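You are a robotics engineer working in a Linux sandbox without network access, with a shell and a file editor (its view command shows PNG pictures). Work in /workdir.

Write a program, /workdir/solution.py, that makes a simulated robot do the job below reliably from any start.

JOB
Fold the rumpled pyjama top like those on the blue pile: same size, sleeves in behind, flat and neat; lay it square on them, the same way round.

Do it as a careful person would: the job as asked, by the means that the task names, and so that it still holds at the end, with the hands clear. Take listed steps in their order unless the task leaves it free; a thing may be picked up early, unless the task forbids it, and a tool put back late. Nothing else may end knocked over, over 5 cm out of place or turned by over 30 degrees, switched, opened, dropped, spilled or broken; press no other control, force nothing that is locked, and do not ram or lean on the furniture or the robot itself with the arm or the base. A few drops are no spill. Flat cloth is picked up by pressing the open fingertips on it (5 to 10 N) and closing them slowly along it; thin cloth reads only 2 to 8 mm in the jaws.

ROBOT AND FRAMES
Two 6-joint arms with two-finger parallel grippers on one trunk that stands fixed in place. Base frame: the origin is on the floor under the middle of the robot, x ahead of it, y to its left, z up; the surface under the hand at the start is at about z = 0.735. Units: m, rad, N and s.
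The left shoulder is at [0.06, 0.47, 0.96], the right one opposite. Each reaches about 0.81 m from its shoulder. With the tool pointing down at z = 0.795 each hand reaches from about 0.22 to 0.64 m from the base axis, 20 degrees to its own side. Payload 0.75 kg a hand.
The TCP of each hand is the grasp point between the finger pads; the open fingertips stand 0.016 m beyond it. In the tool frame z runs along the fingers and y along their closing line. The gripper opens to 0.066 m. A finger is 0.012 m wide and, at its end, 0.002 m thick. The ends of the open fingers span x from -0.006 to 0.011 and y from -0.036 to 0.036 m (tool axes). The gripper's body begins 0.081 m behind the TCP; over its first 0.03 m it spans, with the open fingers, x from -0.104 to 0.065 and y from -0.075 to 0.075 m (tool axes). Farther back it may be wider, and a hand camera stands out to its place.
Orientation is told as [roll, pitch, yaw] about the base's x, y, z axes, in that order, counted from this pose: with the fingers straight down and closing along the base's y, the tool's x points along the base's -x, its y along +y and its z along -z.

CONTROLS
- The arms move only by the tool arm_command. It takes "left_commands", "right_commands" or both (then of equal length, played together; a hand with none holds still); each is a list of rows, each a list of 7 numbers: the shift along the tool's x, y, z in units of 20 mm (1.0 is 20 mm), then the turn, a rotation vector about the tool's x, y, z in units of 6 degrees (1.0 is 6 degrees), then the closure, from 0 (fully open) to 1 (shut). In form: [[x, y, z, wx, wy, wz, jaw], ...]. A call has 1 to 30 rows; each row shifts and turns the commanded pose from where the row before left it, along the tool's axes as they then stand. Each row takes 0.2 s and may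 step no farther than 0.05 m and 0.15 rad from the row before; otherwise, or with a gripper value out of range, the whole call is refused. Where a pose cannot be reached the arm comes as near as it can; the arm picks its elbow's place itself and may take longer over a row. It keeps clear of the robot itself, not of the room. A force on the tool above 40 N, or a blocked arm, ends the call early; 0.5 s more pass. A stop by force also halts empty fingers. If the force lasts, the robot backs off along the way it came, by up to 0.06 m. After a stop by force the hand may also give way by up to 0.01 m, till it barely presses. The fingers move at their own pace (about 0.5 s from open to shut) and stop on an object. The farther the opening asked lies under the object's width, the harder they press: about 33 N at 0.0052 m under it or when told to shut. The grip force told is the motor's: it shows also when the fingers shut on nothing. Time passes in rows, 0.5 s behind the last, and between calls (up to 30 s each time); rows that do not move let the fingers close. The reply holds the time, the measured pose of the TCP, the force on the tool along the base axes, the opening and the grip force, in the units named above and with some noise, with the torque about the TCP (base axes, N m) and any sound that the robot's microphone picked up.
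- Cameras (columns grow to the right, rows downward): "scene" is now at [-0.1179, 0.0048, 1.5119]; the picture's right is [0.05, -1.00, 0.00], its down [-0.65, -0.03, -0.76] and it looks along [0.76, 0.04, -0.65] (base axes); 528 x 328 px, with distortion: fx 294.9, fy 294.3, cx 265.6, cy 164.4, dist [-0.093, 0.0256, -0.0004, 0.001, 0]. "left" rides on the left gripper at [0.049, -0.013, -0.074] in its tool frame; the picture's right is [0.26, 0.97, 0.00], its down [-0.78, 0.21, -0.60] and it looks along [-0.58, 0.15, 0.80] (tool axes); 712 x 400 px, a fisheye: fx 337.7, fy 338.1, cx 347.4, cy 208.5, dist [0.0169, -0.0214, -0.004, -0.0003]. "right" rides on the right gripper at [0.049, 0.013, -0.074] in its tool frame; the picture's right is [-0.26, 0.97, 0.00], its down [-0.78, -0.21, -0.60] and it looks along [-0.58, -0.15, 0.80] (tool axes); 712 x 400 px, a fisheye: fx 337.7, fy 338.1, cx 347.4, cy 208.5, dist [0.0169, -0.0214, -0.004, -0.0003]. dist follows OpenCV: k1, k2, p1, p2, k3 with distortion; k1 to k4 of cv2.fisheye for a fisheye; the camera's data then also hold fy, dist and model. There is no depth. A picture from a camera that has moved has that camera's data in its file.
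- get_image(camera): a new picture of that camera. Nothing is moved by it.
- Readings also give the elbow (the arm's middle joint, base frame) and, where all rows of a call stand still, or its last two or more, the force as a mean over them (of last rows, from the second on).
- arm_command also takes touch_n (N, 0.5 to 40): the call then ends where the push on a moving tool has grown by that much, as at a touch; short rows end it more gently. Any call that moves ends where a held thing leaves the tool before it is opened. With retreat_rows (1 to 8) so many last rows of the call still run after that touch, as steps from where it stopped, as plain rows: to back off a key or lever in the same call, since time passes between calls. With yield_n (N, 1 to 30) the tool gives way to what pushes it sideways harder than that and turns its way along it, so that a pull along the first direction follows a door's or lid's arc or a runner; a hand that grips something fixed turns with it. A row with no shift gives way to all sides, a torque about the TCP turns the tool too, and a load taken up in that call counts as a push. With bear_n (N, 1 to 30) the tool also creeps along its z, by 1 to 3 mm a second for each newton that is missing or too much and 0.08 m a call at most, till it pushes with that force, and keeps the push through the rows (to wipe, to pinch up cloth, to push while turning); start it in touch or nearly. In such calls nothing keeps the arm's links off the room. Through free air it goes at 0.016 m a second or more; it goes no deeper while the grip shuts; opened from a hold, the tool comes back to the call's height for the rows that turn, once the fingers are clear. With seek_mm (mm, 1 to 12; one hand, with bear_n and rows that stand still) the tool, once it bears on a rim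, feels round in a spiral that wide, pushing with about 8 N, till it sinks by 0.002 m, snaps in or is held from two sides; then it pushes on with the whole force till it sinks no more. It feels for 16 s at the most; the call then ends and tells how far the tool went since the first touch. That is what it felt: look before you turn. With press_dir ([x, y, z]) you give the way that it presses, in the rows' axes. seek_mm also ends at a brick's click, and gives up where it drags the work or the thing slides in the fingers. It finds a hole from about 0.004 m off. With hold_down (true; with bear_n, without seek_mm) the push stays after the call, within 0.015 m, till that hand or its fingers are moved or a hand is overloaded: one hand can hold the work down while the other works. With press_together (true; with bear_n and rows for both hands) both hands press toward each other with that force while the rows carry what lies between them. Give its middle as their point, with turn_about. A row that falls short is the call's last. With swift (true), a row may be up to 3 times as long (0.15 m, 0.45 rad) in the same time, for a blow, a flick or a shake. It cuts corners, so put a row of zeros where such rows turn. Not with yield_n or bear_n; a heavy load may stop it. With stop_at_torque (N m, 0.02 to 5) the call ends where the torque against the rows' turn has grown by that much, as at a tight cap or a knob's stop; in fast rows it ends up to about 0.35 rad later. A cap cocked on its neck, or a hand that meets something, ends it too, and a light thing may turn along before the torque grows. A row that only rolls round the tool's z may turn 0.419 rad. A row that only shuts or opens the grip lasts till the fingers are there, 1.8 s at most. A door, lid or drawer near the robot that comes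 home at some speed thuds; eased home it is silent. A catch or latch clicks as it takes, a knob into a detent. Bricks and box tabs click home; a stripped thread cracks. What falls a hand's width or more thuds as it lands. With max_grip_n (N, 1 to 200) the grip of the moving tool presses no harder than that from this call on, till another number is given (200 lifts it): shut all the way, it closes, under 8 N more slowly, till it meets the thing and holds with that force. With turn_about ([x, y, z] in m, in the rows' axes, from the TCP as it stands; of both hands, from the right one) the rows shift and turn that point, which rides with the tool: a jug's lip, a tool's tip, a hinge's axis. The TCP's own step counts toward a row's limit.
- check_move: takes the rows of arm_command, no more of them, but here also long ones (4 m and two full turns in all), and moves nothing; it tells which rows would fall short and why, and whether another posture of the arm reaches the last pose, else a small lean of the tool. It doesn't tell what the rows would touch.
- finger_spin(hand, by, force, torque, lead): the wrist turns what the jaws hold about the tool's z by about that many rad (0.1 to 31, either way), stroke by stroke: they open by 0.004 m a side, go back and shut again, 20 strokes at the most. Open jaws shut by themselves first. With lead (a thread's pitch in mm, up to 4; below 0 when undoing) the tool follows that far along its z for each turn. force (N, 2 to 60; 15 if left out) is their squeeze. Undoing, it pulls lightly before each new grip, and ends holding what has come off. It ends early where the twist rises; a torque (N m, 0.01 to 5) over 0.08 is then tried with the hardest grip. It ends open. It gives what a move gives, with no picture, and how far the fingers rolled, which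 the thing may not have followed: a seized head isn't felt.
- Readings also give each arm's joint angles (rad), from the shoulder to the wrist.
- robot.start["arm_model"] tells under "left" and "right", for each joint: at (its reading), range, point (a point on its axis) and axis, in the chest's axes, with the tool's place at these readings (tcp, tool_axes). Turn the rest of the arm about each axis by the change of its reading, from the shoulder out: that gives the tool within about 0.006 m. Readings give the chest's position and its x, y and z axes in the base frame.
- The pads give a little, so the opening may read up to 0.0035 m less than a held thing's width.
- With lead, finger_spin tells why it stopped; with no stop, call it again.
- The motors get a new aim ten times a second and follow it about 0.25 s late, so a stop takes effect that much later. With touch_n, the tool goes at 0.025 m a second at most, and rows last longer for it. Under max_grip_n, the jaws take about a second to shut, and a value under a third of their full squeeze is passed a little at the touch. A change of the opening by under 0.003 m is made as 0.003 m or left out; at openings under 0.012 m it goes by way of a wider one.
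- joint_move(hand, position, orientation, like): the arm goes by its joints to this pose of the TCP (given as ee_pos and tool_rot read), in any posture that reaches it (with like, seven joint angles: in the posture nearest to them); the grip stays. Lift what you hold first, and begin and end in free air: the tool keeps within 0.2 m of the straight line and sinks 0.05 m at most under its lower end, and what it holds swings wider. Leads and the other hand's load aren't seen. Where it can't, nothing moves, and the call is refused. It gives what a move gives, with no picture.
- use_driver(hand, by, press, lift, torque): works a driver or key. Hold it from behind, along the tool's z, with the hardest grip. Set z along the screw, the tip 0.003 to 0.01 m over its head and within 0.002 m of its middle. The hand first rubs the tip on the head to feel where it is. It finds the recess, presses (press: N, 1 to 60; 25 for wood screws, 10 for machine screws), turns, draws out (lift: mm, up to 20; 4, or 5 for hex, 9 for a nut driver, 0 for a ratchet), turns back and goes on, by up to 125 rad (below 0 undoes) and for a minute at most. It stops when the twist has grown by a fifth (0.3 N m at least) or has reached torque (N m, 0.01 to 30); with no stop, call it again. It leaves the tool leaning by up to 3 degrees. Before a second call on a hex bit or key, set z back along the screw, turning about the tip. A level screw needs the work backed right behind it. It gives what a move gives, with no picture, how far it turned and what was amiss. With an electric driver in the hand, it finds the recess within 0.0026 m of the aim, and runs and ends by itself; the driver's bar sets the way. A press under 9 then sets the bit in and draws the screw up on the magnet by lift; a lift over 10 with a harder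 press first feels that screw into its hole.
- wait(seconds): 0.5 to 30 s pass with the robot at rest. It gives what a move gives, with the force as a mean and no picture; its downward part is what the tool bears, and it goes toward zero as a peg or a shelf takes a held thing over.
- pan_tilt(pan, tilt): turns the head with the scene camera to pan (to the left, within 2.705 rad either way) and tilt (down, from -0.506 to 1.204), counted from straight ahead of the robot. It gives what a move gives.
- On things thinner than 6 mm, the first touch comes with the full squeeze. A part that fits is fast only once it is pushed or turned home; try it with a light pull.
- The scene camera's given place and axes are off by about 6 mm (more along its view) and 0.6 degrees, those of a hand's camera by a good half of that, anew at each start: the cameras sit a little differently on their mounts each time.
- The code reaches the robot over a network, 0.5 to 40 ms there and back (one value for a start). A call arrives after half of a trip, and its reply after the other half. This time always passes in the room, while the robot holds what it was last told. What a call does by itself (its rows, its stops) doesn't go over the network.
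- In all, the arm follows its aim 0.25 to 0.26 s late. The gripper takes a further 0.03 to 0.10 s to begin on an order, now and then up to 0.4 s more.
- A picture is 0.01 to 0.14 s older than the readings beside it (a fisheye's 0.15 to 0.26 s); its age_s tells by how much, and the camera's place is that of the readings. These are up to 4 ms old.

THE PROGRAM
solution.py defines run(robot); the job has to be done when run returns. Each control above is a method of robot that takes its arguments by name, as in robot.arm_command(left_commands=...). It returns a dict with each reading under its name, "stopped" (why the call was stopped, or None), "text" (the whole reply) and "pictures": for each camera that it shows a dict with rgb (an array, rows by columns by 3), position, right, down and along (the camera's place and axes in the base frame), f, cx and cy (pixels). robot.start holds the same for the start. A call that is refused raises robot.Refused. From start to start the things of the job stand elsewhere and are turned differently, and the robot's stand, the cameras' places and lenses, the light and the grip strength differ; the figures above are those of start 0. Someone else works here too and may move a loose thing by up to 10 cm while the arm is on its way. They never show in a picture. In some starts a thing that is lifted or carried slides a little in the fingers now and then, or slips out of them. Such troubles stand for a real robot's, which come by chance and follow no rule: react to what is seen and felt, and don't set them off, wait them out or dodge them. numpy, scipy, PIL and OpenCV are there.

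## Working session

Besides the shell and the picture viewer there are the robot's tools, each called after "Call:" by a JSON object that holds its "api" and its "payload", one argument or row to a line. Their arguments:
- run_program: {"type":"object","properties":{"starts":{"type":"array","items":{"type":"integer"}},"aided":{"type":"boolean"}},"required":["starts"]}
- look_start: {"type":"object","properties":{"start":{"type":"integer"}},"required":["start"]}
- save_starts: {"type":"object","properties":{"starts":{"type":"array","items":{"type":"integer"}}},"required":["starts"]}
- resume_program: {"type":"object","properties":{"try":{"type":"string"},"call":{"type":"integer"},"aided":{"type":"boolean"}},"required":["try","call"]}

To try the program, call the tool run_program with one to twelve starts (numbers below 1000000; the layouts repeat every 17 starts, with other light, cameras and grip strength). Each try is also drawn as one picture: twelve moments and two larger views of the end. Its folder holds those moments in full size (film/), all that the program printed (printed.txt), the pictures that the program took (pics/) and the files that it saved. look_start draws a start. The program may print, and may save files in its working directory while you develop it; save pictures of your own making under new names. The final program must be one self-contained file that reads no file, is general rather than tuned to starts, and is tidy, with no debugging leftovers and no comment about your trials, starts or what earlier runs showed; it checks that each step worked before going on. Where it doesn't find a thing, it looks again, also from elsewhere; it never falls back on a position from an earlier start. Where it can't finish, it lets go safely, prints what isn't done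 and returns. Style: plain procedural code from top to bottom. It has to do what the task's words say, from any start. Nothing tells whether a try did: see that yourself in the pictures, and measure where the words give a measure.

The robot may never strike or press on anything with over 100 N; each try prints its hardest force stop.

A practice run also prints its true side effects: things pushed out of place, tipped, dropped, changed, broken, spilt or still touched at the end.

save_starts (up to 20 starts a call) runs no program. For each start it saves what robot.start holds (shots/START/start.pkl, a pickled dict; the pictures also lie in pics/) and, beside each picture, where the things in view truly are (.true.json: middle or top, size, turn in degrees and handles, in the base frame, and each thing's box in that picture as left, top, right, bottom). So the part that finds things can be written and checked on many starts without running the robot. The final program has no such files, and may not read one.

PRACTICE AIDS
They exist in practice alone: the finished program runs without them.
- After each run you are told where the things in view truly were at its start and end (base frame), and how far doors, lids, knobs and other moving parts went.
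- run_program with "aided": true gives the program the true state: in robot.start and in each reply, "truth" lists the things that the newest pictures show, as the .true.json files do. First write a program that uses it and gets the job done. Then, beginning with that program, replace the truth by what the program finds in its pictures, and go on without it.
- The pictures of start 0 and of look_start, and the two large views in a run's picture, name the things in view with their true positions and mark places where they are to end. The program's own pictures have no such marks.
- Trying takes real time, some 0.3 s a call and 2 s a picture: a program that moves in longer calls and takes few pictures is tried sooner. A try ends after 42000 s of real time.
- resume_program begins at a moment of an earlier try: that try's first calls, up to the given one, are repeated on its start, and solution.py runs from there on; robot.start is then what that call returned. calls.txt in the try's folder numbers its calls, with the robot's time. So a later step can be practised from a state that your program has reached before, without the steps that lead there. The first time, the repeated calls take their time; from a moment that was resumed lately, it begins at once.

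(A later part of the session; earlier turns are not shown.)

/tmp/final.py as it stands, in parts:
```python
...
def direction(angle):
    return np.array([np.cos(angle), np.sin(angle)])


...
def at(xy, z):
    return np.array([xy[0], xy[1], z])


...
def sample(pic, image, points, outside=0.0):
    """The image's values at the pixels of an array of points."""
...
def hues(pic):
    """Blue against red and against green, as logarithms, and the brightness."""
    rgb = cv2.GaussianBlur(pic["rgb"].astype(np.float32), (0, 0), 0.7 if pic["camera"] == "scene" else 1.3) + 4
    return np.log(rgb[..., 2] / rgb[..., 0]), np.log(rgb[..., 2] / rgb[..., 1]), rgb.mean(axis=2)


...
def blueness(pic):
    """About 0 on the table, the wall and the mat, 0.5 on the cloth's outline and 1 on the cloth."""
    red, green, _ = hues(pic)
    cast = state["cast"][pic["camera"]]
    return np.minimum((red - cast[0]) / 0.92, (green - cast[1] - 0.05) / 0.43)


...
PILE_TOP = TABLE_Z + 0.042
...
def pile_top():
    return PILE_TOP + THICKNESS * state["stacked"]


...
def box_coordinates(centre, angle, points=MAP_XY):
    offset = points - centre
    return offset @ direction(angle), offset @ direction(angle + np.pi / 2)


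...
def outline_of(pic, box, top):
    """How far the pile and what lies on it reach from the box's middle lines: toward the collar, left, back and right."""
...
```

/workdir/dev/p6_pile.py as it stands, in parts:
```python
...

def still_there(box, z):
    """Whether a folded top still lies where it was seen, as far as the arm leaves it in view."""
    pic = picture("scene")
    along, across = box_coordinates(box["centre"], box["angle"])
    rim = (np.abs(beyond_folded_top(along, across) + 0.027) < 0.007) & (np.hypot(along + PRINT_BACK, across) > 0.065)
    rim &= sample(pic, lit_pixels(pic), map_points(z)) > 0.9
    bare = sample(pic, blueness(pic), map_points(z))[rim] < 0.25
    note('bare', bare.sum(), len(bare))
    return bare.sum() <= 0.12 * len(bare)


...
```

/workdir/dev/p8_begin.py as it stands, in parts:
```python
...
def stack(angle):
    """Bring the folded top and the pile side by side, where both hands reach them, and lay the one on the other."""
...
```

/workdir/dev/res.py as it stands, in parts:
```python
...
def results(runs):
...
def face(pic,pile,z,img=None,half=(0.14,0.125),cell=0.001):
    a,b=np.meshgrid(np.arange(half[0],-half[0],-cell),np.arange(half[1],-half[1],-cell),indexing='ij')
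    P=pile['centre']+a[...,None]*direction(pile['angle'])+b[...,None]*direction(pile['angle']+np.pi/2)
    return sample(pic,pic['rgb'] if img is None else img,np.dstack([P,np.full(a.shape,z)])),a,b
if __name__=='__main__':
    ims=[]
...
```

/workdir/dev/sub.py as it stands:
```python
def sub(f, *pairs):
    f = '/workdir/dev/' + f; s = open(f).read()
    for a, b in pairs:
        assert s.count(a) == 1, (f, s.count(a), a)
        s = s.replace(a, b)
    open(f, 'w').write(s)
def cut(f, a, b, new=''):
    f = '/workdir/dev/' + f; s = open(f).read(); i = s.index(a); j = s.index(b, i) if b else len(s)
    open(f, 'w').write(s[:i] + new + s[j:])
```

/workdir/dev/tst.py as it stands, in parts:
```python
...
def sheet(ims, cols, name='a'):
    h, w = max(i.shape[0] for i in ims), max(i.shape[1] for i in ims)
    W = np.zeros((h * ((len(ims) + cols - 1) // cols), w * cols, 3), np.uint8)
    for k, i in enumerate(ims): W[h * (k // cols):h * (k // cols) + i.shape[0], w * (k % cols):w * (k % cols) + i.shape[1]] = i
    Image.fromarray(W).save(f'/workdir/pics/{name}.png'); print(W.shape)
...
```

View /workdir/pics/a.png

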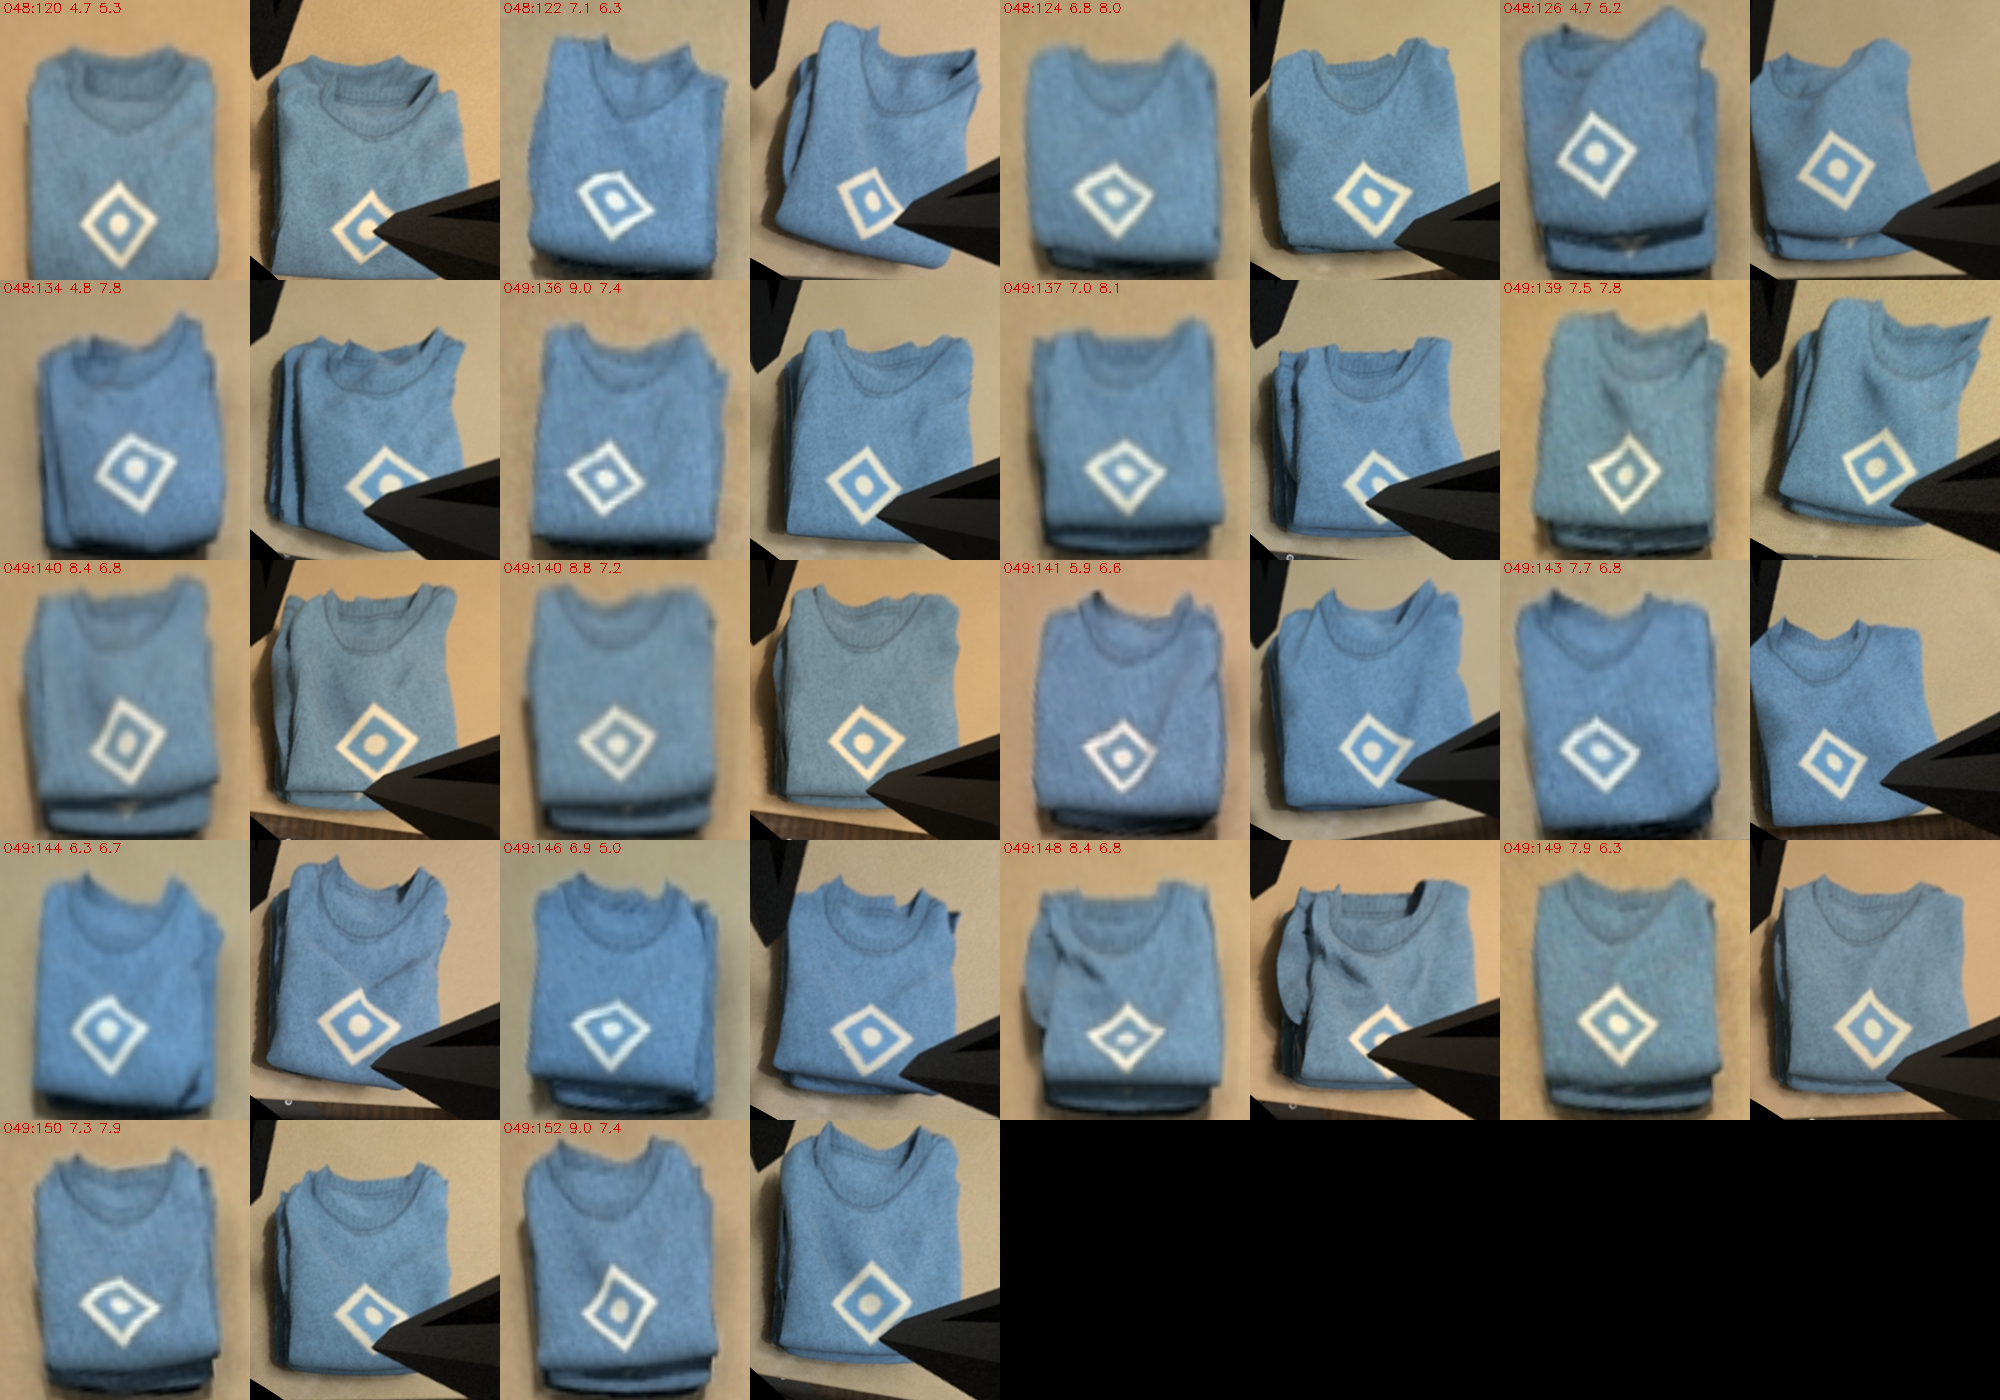

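```bash
cd /workdir/dev; cat > ck.py <<'EOF'
from res import *
def scores(R):
    pic,pile=R['scene'],R['pile']
    light,a,b=face(pic,pile,PILE_TOP+0.02,hues(pic)[2]); blue=face(pic,pile,PILE_TOP+0.02,blueness(pic))[0]
    inside=ndimage.binary_erosion(blue>0.6,iterations=5)
    L=np.log(np.maximum(light,1))
    L2=np.where(inside,L,L[tuple(ndimage.distance_transform_edt(~inside,return_distances=False,return_indices=True))])
    dark=ndimage.grey_closing(ndimage.gaussian_filter(L2,1),size=(21,21))-ndimage.gaussian_filter(L2,1)
    reg=inside&(np.abs(b)<0.07)&(a>-0.07)&(a<0.045)
    crease=[(dark[reg]>t).sum() for t in (0.12,0.2,0.3)]
    line=np.clip(ndimage.gaussian_filter(L2,5)-ndimage.gaussian_filter(L2,1.5),-0.03,0.03)*inside
    t=np.linspace(-1.35,1.35,41); best=(-9,)
    for w in (0.044,0.05,0.056):
      for d in (0.04,0.05,0.06):
        K=np.zeros((141,141),np.float32); np.add.at(K,(np.round(70+1000*d*(np.cos(t)-1)).astype(int),np.round(70+1000*w*np.sin(t)).astype(int)),1/41)
        S=cv2.filter2D(line.astype(np.float32),-1,K)*((a>0.01)&(a<0.09)&(np.abs(b)<0.06))
        i=np.unravel_index(S.argmax(),S.shape); best=max(best,(S.max(),a[i],b[i],w,d))
    over=outline_of(pic,pile,pile_top())-outline_of(R['bare'],pile,PILE_TOP)
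    return dark,line,crease,best,over
if __name__=='__main__':
  ims=[]
  for R in results(sys.argv[1:]):
    dark,line,crease,best,over=scores(R)
    T=R['T']; 
    print(R['name'],crease,np.round(best,3),np.round(over[1]*1000).astype(int),np.round(over[3]*1000).astype(int), 'neck',np.round(np.array(box_coordinates(R['pile']['centre'],R['pile']['angle'],T[4,:2]))*1000))
    im=np.dstack([np.clip(128-line*4000,0,255).astype(np.uint8)]*3).copy()
    cv2.circle(im,(int(125-best[2]*1000),int(140-best[1]*1000)),3,(255,0,0),-1); cv2.putText(im,R['name'],(3,12),0,0.45,(200,0,0)); ims.append(im)
  sheet(ims,8)
EOF
python3 ck.py 45 46 47 48 49 50
```

```text
045:81 [np.int64(33), np.int64(0), np.int64(0)] [0.025 0.038 0.007 0.056 0.05 ] [1 3 3 4 5 7 9] [-1 -1 -1  0  0  0  0] neck [87. -9.]
045:82 [np.int64(89), np.int64(0), np.int64(0)] [0.023 0.025 0.001 0.05  0.04 ] [4 4 9 9 6 7 6] [-2  0  4  3  1  0 -2] neck [81. -7.]
045:83 [np.int64(0), np.int64(0), np.int64(0)] [ 0.021  0.04  -0.014  0.044  0.06 ] [-6 -3 -3 -4 -3 -2 -3] [-1  8  7  5  1  0 -2] neck [ 97. -20.]
045:84 [np.int64(33), np.int64(0), np.int64(0)] [0.025 0.028 0.003 0.05  0.06 ] [-1 -3 -3 -2 -2 -2 -1] [ 0 10  9  5  2  0 -2] neck [ 93. -10.]
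046:85 [np.int64(84), np.int64(0), np.int64(0)] [0.022 0.038 0.012 0.044 0.04 ] [1 1 2 1 2 4 6] [-2 -1  0 -1  0  0  1] neck [105.  -2.]
046:87 [np.int64(0), np.int64(0), np.int64(0)] [ 0.025  0.046 -0.015  0.05   0.05 ] [ 0  0  0  0  1 -2 -5] [13 18 16 12 10  8  6] neck [107. -22.]
047:106 [np.int64(0), np.int64(0), np.int64(0)] [0.017 0.045 0.015 0.044 0.04 ] [7 6 5 5 5 6 6] [-1  9  7  4  0 -1 -4] neck [ 97. -11.]
047:86 [np.int64(0), np.int64(0), np.int64(0)] [0.017 0.039 0.008 0.05  0.04 ] [-4 -2 -1  0  1  1  0] [ 7  6  4  1 -2 -2 -4] neck [92. -6.]
047:94 [np.int64(35), np.int64(0), np.int64(0)] [0.021 0.039 0.002 0.05  0.05 ] [-2 -2 -3 -3 -3 -3 -3] [ 0  4  1 -2 -2 -2 -4] neck [ 97. -18.]
047:96 [np.int64(58), np.int64(0), np.int64(0)] [0.025 0.035 0.016 0.044 0.04 ] [0 1 2 2 4 5 3] [ 7  7  3  1 -2 -2 -4] neck [99. -5.]
048:120 [np.int64(0), np.int64(0), np.int64(0)] [0.024 0.013 0.001 0.056 0.05 ] [ 0  7  8  8  8 10  9] [ 4  3  1  0  0  1 -3] neck [ 75. -13.]
048:122 [np.int64(109), np.int64(0), np.int64(0)] [ 0.022  0.028 -0.013  0.044  0.04 ] [-6 -2  8 12 14 12 12] [ 0 -1  0  1  2  3 -6] neck [ 92. -23.]
048:124 [np.int64(0), np.int64(0), np.int64(0)] [0.021 0.031 0.007 0.044 0.05 ] [ 9 11 13 13 12 12 10] [ 7  7  7  5  2  1 -2] neck [ 90. -11.]
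048:126 [np.int64(3), np.int64(0), np.int64(0)] [0.013 0.066 0.049 0.044 0.06 ] [14 14 12 10 10  8  4] [ 0  0  0  0  0  0 -4] neck [125.   4.]
048:134 [np.int64(191), np.int64(54), np.int64(0)] [0.018 0.035 0.005 0.05  0.04 ] [-8 -3 -3 -3 -2 -2 -3] [ 8 10 10  8  4  0 -4] neck [ 84. -20.]
049:136 [np.int64(34), np.int64(0), np.int64(0)] [ 0.022  0.033 -0.001  0.044  0.04 ] [-4 -3  1  3  7 10 12] [ 4  7  8  8  8  8 -4] neck [ 82. -15.]
049:137 [np.int64(0), np.int64(0), np.int64(0)] [0.016 0.036 0.001 0.044 0.04 ] [ 4  4  4  3 -1 -2 -2] [7 7 3 2 1 0 0] neck [ 82. -15.]
049:139 [np.int64(455), np.int64(131), np.int64(0)] [ 0.02   0.043 -0.024  0.05   0.04 ] [-8 -5  0  2  3  8  8] [-1  0  0 -1  0  0  2] neck [ 96. -29.]
049:140 [np.int64(0), np.int64(0), np.int64(0)] [0.016 0.052 0.005 0.05  0.06 ] [ 6 12 11  9  8  6  3] [ 0  3  1 -2 -2 -2 -6] neck [110. -14.]
049:140 [np.int64(0), np.int64(0), np.int64(0)] [0.019 0.055 0.011 0.05  0.05 ] [ 4  9 10  8  6  5  3] [-1  2  0 -1 -2 -1  0] neck [109.  -4.]
049:141 [np.int64(3), np.int64(0), np.int64(0)] [ 0.024  0.039 -0.006  0.05   0.06 ] [-3  0  6  8  7 10 12] [ 7 10 13 12  9  6  5] neck [ 97. -23.]
049:143 [np.int64(4), np.int64(0), np.int64(0)] [0.022 0.037 0.03  0.044 0.04 ] [19 16 16 12 10  8  6] [-3  3  2  1  0 -1 -4] neck [99. 14.]
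049:144 [np.int64(0), np.int64(0), np.int64(0)] [0.024 0.032 0.006 0.05  0.05 ] [-6 -2  0  2  4  4  6] [ 0  0  0  0  0  0 -4] neck [ 92. -12.]
049:146 [np.int64(59), np.int64(0), np.int64(0)] [0.027 0.032 0.002 0.05  0.05 ] [ 4  3  4  7 11 14  8] [ 0  0  0  0 -1  0 -2] neck [92. -6.]
049:148 [np.int64(841), np.int64(505), np.int64(226)] [0.027 0.03  0.01  0.044 0.04 ] [ 0  7 12 13  5  0 -1] [ 7 12 10  7  4  1 -2] neck [80.  1.]
049:149 [np.int64(183), np.int64(0), np.int64(0)] [0.025 0.041 0.01  0.044 0.05 ] [ 2  3  4  4  2  0 -2] [-1  6  4  2  1  0  0] neck [99. -7.]
049:150 [np.int64(14), np.int64(0), np.int64(0)] [0.025 0.039 0.008 0.05  0.05 ] [ 2  2  4  2  0 -2 -2] [-2  6  4  2  2  0 -2] neck [98. -4.]
049:152 [np.int64(157), np.int64(0), np.int64(0)] [0.027 0.043 0.021 0.05  0.06 ] [10  8  5  4  4  2  1] [ 0  1 -1 -2 -2 -2 -4] neck [104.   9.]
050:155 [np.int64(0), np.int64(0), np.int64(0)] [ 0.02   0.045 -0.011  0.044  0.04 ] [-1  0  1  1  1  0 -2] [7 8 6 4 1 1 0] neck [ 97. -18.]
050:159 [np.int64(8), np.int64(0), np.int64(0)] [ 0.013  0.048 -0.011  0.044  0.04 ] [ 0 -1  1  3  5  7  7] [ 5 14 15 15 14 12 10] neck [116. -31.]
050:162 [np.int64(46), np.int64(0), np.int64(0)] [0.025 0.042 0.002 0.05  0.04 ] [-3 -1  2  2 -1  1  2] [ 0 -1 -2 -2 -2 -2  1] neck [104.  -6.]
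050:164 [np.int64(0), np.int64(0), np.int64(0)] [ 0.013  0.044 -0.007  0.05   0.06 ] [-4 -2 -3 -3 -2 -3 -5] [6 7 4 2 2 4 2] neck [ 79. -26.]
050:168 [np.int64(0), np.int64(0), np.int64(0)] [ 0.015  0.031 -0.01   0.044  0.04 ] [-12  -2  -3   1  12   8   2] [13 11  9  6  6  7  7] neck [ 80. -44.]
(1400, 2000, 3)
```

View /workdir/pics/a.png

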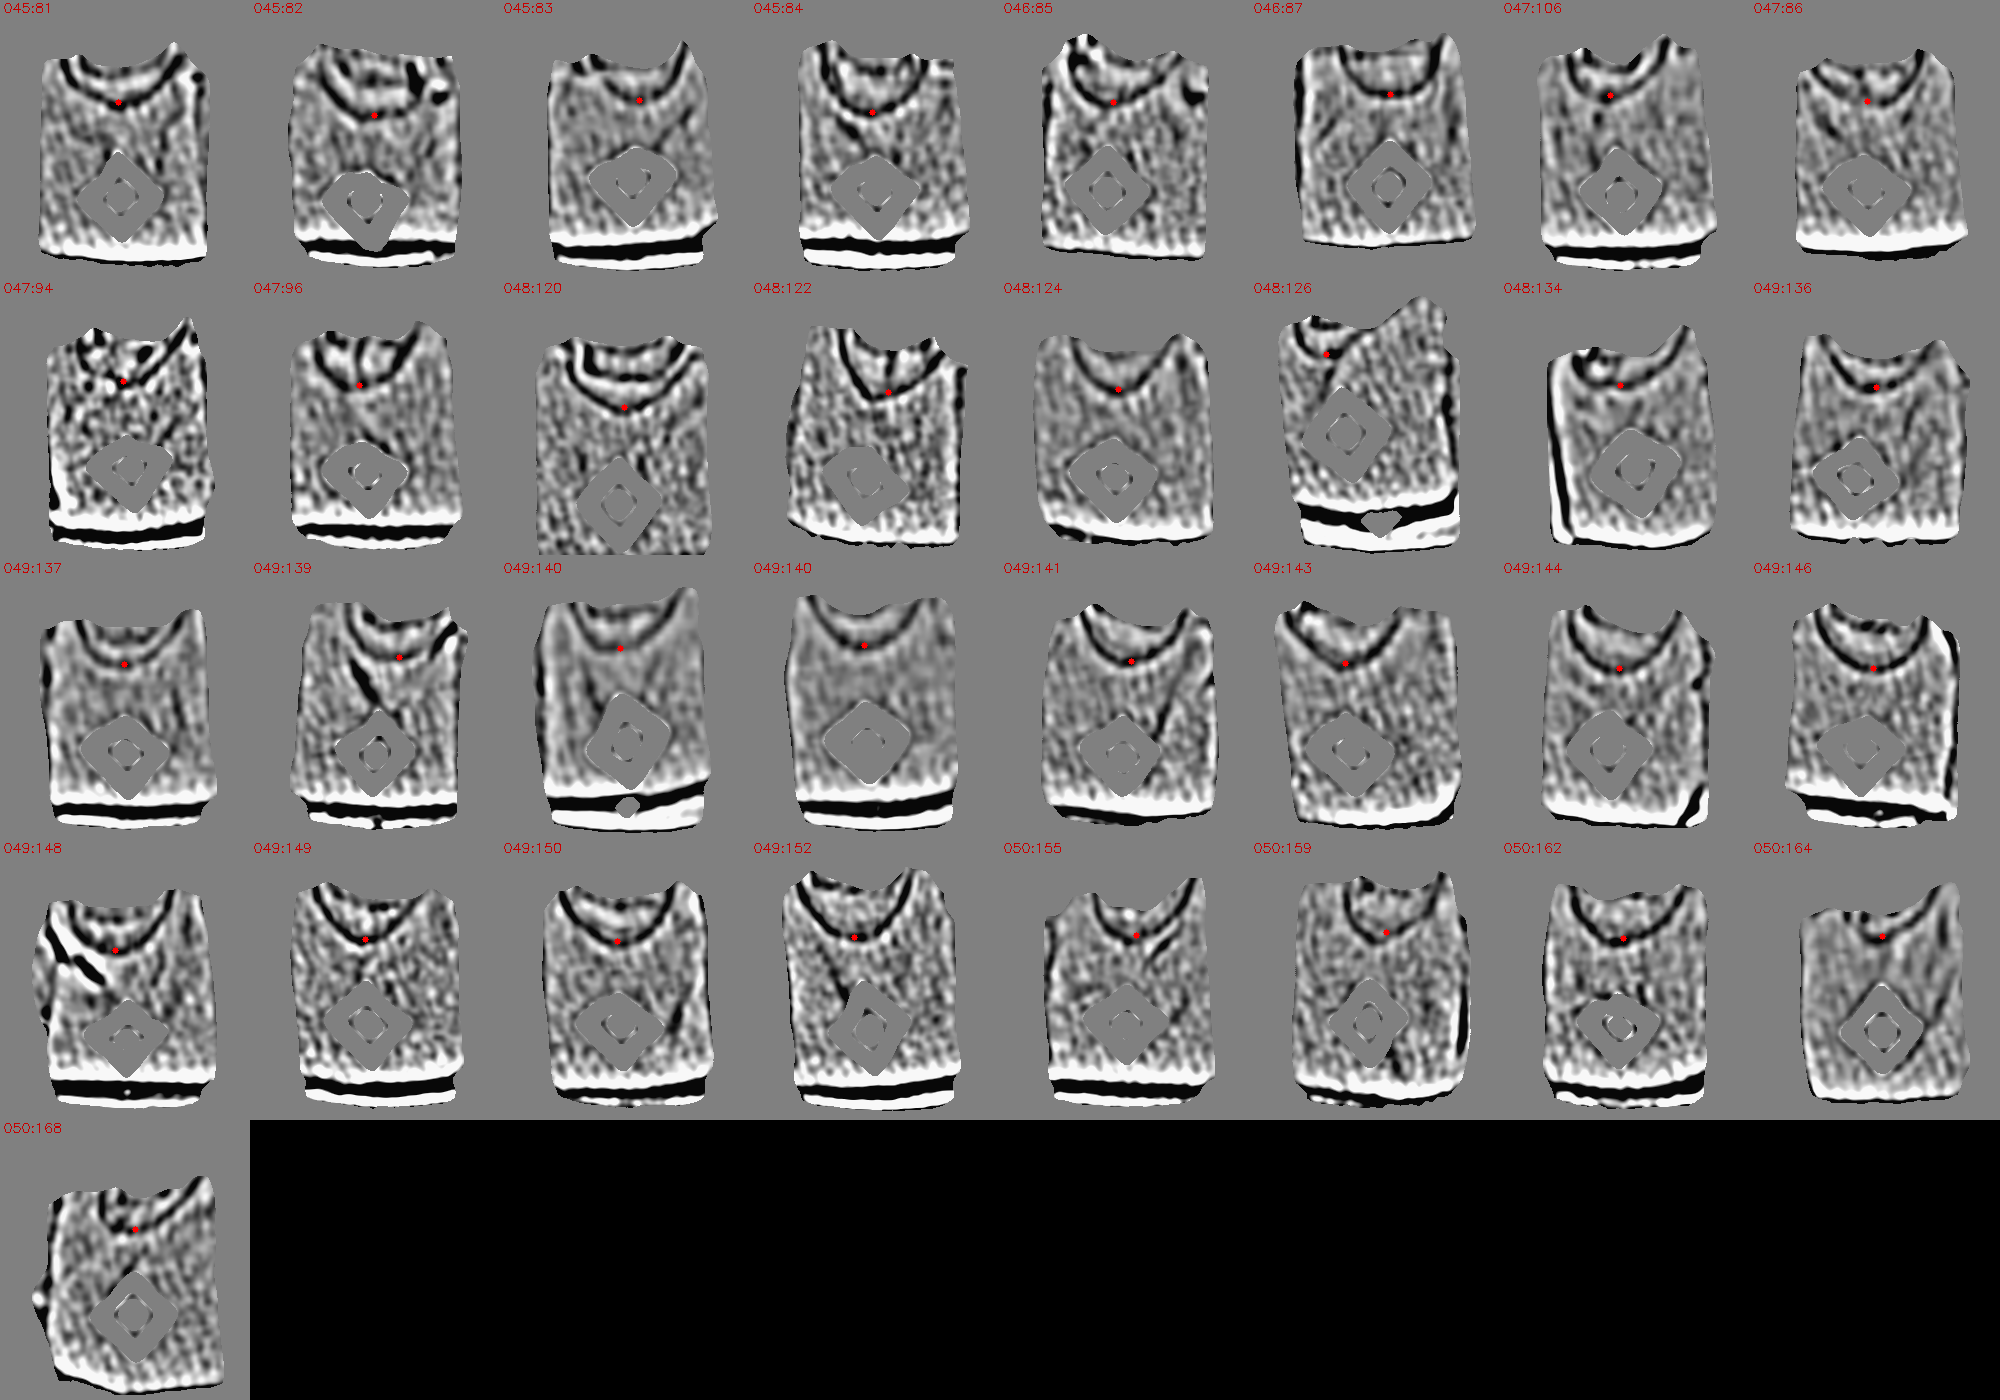

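```bash
cd /workdir/dev; cat > /tmp/e.py <<'EOF'
from sub import *
sub('p6_pile.py', ('''def still_there(box, z):''', '''def face_of(pic, box, z):
    """A folded top's face in millimetre cells: their places in the box, their log brightness and which are plain cloth."""
    grid = np.stack(np.meshgrid(*[np.arange(-130, 131) * 0.001] * 2, indexing="ij"), axis=-1)
    points = box["centre"] + grid @ np.stack([direction(box["angle"]), direction(box["angle"] + np.pi / 2)])
    points = np.dstack([points, np.full(grid.shape[:2], z)])
    plain = ndimage.binary_erosion(sample(pic, blueness(pic), points) > 0.6, iterations=5)
    nearest = ndimage.distance_transform_edt(~plain, return_distances=False, return_indices=True)
    return grid, sample(pic, np.log(hues(pic)[2]), points)[tuple(nearest)], plain


def collar_seam(grid, light, plain):
    """How plainly the dark arc of the collar's seam shows on a face, and where its lowest point lies."""
    lines = plain * np.clip(ndimage.gaussian_filter(light, 5) - ndimage.gaussian_filter(light, 1.5), -0.03, 0.03)
    allowed = (np.abs(grid - [0.05, 0.0]) < [0.04, 0.06]).all(axis=-1)
    turn, best = np.linspace(-1.35, 1.35, 41), (0.0, 0.0, 0.0)
    for width in (44, 50, 56):
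        for depth in (40, 50, 60):
            arc = np.zeros((141, 141), np.float32)
            arc[np.rint(70 + depth * (np.cos(turn) - 1)).astype(int), np.rint(70 + width * np.sin(turn)).astype(int)] = 1
            score = allowed * cv2.filter2D(lines, -1, arc / arc.sum())
            best = max(best, (score.max(), *grid[np.unravel_index(score.argmax(), score.shape)]))
    return best[0], np.array(best[1:])


def creased_area(grid, light, plain):
    """How much of the middle of a face lies in the shade of creases."""
    light = ndimage.gaussian_filter(light, 1)
    shaded = plain & (ndimage.grey_closing(light, size=21) - light > 0.2)
    return (shaded & (np.abs(grid - [-0.012, 0.0]) < [0.057, 0.07]).all(axis=-1)).sum() * 0.001 ** 2


def still_there(box, z):'''))
EOF
PYTHONPATH=. python3 /tmp/e.py; cat > ck.py <<'EOF'
from res import *
for R in results(sys.argv[1:]):
    F=face_of(R['scene'],R['pile'],PILE_TOP+0.02); B=face_of(R['bare'],R['pile'],PILE_TOP)
    s,p=collar_seam(*F); s0,p0=collar_seam(*B)
    print(f"{R['name']:8s} {s:.3f} {s0:.3f} {s/s0:.2f}", np.round(p*1000),np.round(p0*1000),np.round((p-p0)*1000), round(creased_area(*F)*1e6), round(creased_area(*B)*1e6))
EOF
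python3 ck.py 45 46 47 48 49 50
```

```text
045:81   0.009 0.009 0.95 [ 42. -16.] [ 47. -31.] [-5. 15.] 0 0
045:82   0.012 0.008 1.45 [85.  3.] [ 62. -58.] [23. 61.] 0 0
045:83   0.008 0.009 0.86 [76. 15.] [ 46. -34.] [30. 49.] 0 0
045:84   0.010 0.009 1.09 [90.  4.] [38. -3.] [52.  7.] 0 0
046:85   0.012 0.010 1.19 [ 57. -39.] [ 45. -26.] [ 12. -13.] 0 0
046:87   0.009 0.009 0.97 [ 52. -40.] [ 47. -33.] [ 5. -7.] 0 0
047:106  0.008 0.009 0.94 [ 53. -13.] [ 47. -32.] [ 6. 19.] 0 0
047:86   0.007 0.008 0.90 [74. -5.] [ 47. -34.] [27. 29.] 0 0
047:94   0.011 0.009 1.26 [43. 14.] [ 64. -59.] [-21.  73.] 0 0
047:96   0.012 0.010 1.24 [89. 16.] [ 51. -33.] [38. 49.] 0 0
048:120  0.009 0.008 1.09 [ 46. -24.] [ 47. -33.] [-1.  9.] 0 0
048:122  0.010 0.010 1.04 [52. 43.] [46. 36.] [6. 7.] 0 0
048:124  0.007 0.008 0.89 [38. 36.] [ 46. -30.] [-8. 66.] 0 0
048:126  0.009 0.010 0.92 [90. -2.] [ 47. -30.] [43. 28.] 0 0
048:134  0.009 0.008 1.09 [78.  4.] [ 48. -35.] [30. 39.] 49 0
049:136  0.008 0.010 0.74 [57. 58.] [ 48. -37.] [ 9. 95.] 0 0
049:137  0.007 0.009 0.72 [90. 35.] [ 49. -34.] [41. 69.] 0 0
049:139  0.009 0.009 1.06 [43. 42.] [ 51. -40.] [-8. 82.] 131 0
049:140  0.006 0.008 0.73 [ 87. -59.] [ 47. -35.] [ 40. -24.] 0 0
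049:140  0.006 0.008 0.78 [ 75. -40.] [ 50. -35.] [25. -5.] 0 0
049:141  0.007 0.008 0.84 [ 44. -18.] [47. 38.] [ -3. -56.] 0 0
049:143  0.009 0.009 1.03 [44.  4.] [49. 39.] [ -5. -35.] 0 0
049:144  0.007 0.008 0.84 [ 40. -26.] [ 47. -35.] [-7.  9.] 0 0
049:146  0.010 0.008 1.20 [ 89. -27.] [ 44. -27.] [45.  0.] 0 0
049:148  0.014 0.009 1.52 [20. 56.] [ 46. -31.] [-26.  87.] 491 0
049:149  0.008 0.010 0.82 [ 63. -40.] [ 49. -34.] [14. -6.] 0 0
049:150  0.009 0.009 1.05 [ 78. -13.] [ 47. -31.] [31. 18.] 0 0
049:152  0.008 0.009 0.89 [47.  3.] [ 50. -36.] [-3. 39.] 0 0
050:155  0.010 0.009 1.20 [53. 29.] [ 81. -38.] [-28.  67.] 0 0
050:159  0.008 0.009 0.92 [90. -6.] [ 61. -57.] [29. 51.] 0 0
050:162  0.009 0.010 0.92 [ 48. -23.] [ 47. -33.] [ 1. 10.] 0 0
050:164  0.007 0.009 0.79 [ 85. -28.] [ 48. -38.] [37. 10.] 0 0
050:168  0.008 0.010 0.86 [ 68. -42.] [ 46. -35.] [22. -7.] 0 0
```

```bash
cd /workdir/dev; sed -i 's/70 + depth \* (np.cos(turn) - 1)/70 + depth * (1 - np.cos(turn))/' p6_pile.py; python3 ck.py 45 46 47 48 49 50
```

```text
045:81   0.025 0.028 0.92 [38.  7.] [40.  3.] [-2.  4.] 0 0
045:82   0.023 0.025 0.93 [25.  1.] [36.  0.] [-11.   1.] 0 0
045:83   0.021 0.028 0.76 [ 40. -14.] [34.  2.] [  6. -16.] 0 0
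045:84   0.024 0.028 0.87 [28.  3.] [35.  1.] [-7.  2.] 0 0
046:85   0.022 0.029 0.75 [38. 12.] [36.  3.] [2. 9.] 0 0
046:87   0.025 0.028 0.87 [ 46. -15.] [35.  2.] [ 11. -17.] 0 0
047:106  0.017 0.027 0.62 [45. 15.] [36.  3.] [ 9. 12.] 0 0
047:86   0.017 0.028 0.62 [39.  8.] [35.  1.] [4. 7.] 0 0
047:94   0.021 0.029 0.74 [39.  2.] [35.  2.] [4. 0.] 0 0
047:96   0.025 0.026 0.97 [35. 16.] [36.  4.] [-1. 12.] 0 0
048:120  0.024 0.029 0.81 [13.  1.] [38.  3.] [-25.  -2.] 0 0
048:122  0.022 0.029 0.75 [ 28. -13.] [36.  0.] [ -8. -13.] 0 0
048:124  0.021 0.026 0.79 [31.  7.] [36.  2.] [-5.  5.] 0 0
048:126  0.013 0.030 0.42 [66. 49.] [39.  3.] [27. 46.] 0 0
048:134  0.018 0.027 0.67 [35.  5.] [36.  2.] [-1.  3.] 49 0
049:136  0.022 0.026 0.86 [33. -1.] [35.  1.] [-2. -2.] 0 0
049:137  0.016 0.025 0.64 [36.  1.] [37.  1.] [-1.  0.] 0 0
049:139  0.020 0.028 0.72 [ 43. -24.] [34.  2.] [  9. -26.] 131 0
049:140  0.016 0.024 0.64 [52.  5.] [34.  3.] [18.  2.] 0 0
049:140  0.019 0.025 0.76 [55. 11.] [36.  3.] [19.  8.] 0 0
049:141  0.024 0.027 0.88 [39. -6.] [35.  2.] [ 4. -8.] 0 0
049:143  0.022 0.029 0.75 [37. 30.] [37.  3.] [ 0. 27.] 0 0
049:144  0.024 0.028 0.85 [32.  6.] [35.  1.] [-3.  5.] 0 0
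049:146  0.027 0.028 0.94 [32.  2.] [35.  2.] [-3.  0.] 0 0
049:148  0.027 0.028 0.94 [30. 10.] [38.  2.] [-8.  8.] 491 0
049:149  0.025 0.029 0.85 [41. 10.] [35.  3.] [6. 7.] 0 0
049:150  0.025 0.029 0.87 [39.  8.] [38.  3.] [1. 5.] 0 0
049:152  0.027 0.029 0.92 [43. 21.] [38.  4.] [ 5. 17.] 0 0
050:155  0.020 0.028 0.72 [ 45. -11.] [35.  3.] [ 10. -14.] 0 0
050:159  0.013 0.027 0.50 [ 48. -11.] [37.  3.] [ 11. -14.] 0 0
050:162  0.025 0.026 0.94 [42.  2.] [36.  4.] [ 6. -2.] 0 0
050:164  0.013 0.027 0.49 [44. -7.] [34. -1.] [10. -6.] 0 0
050:168  0.015 0.029 0.51 [ 31. -10.] [33.  3.] [ -2. -13.] 0 0
```

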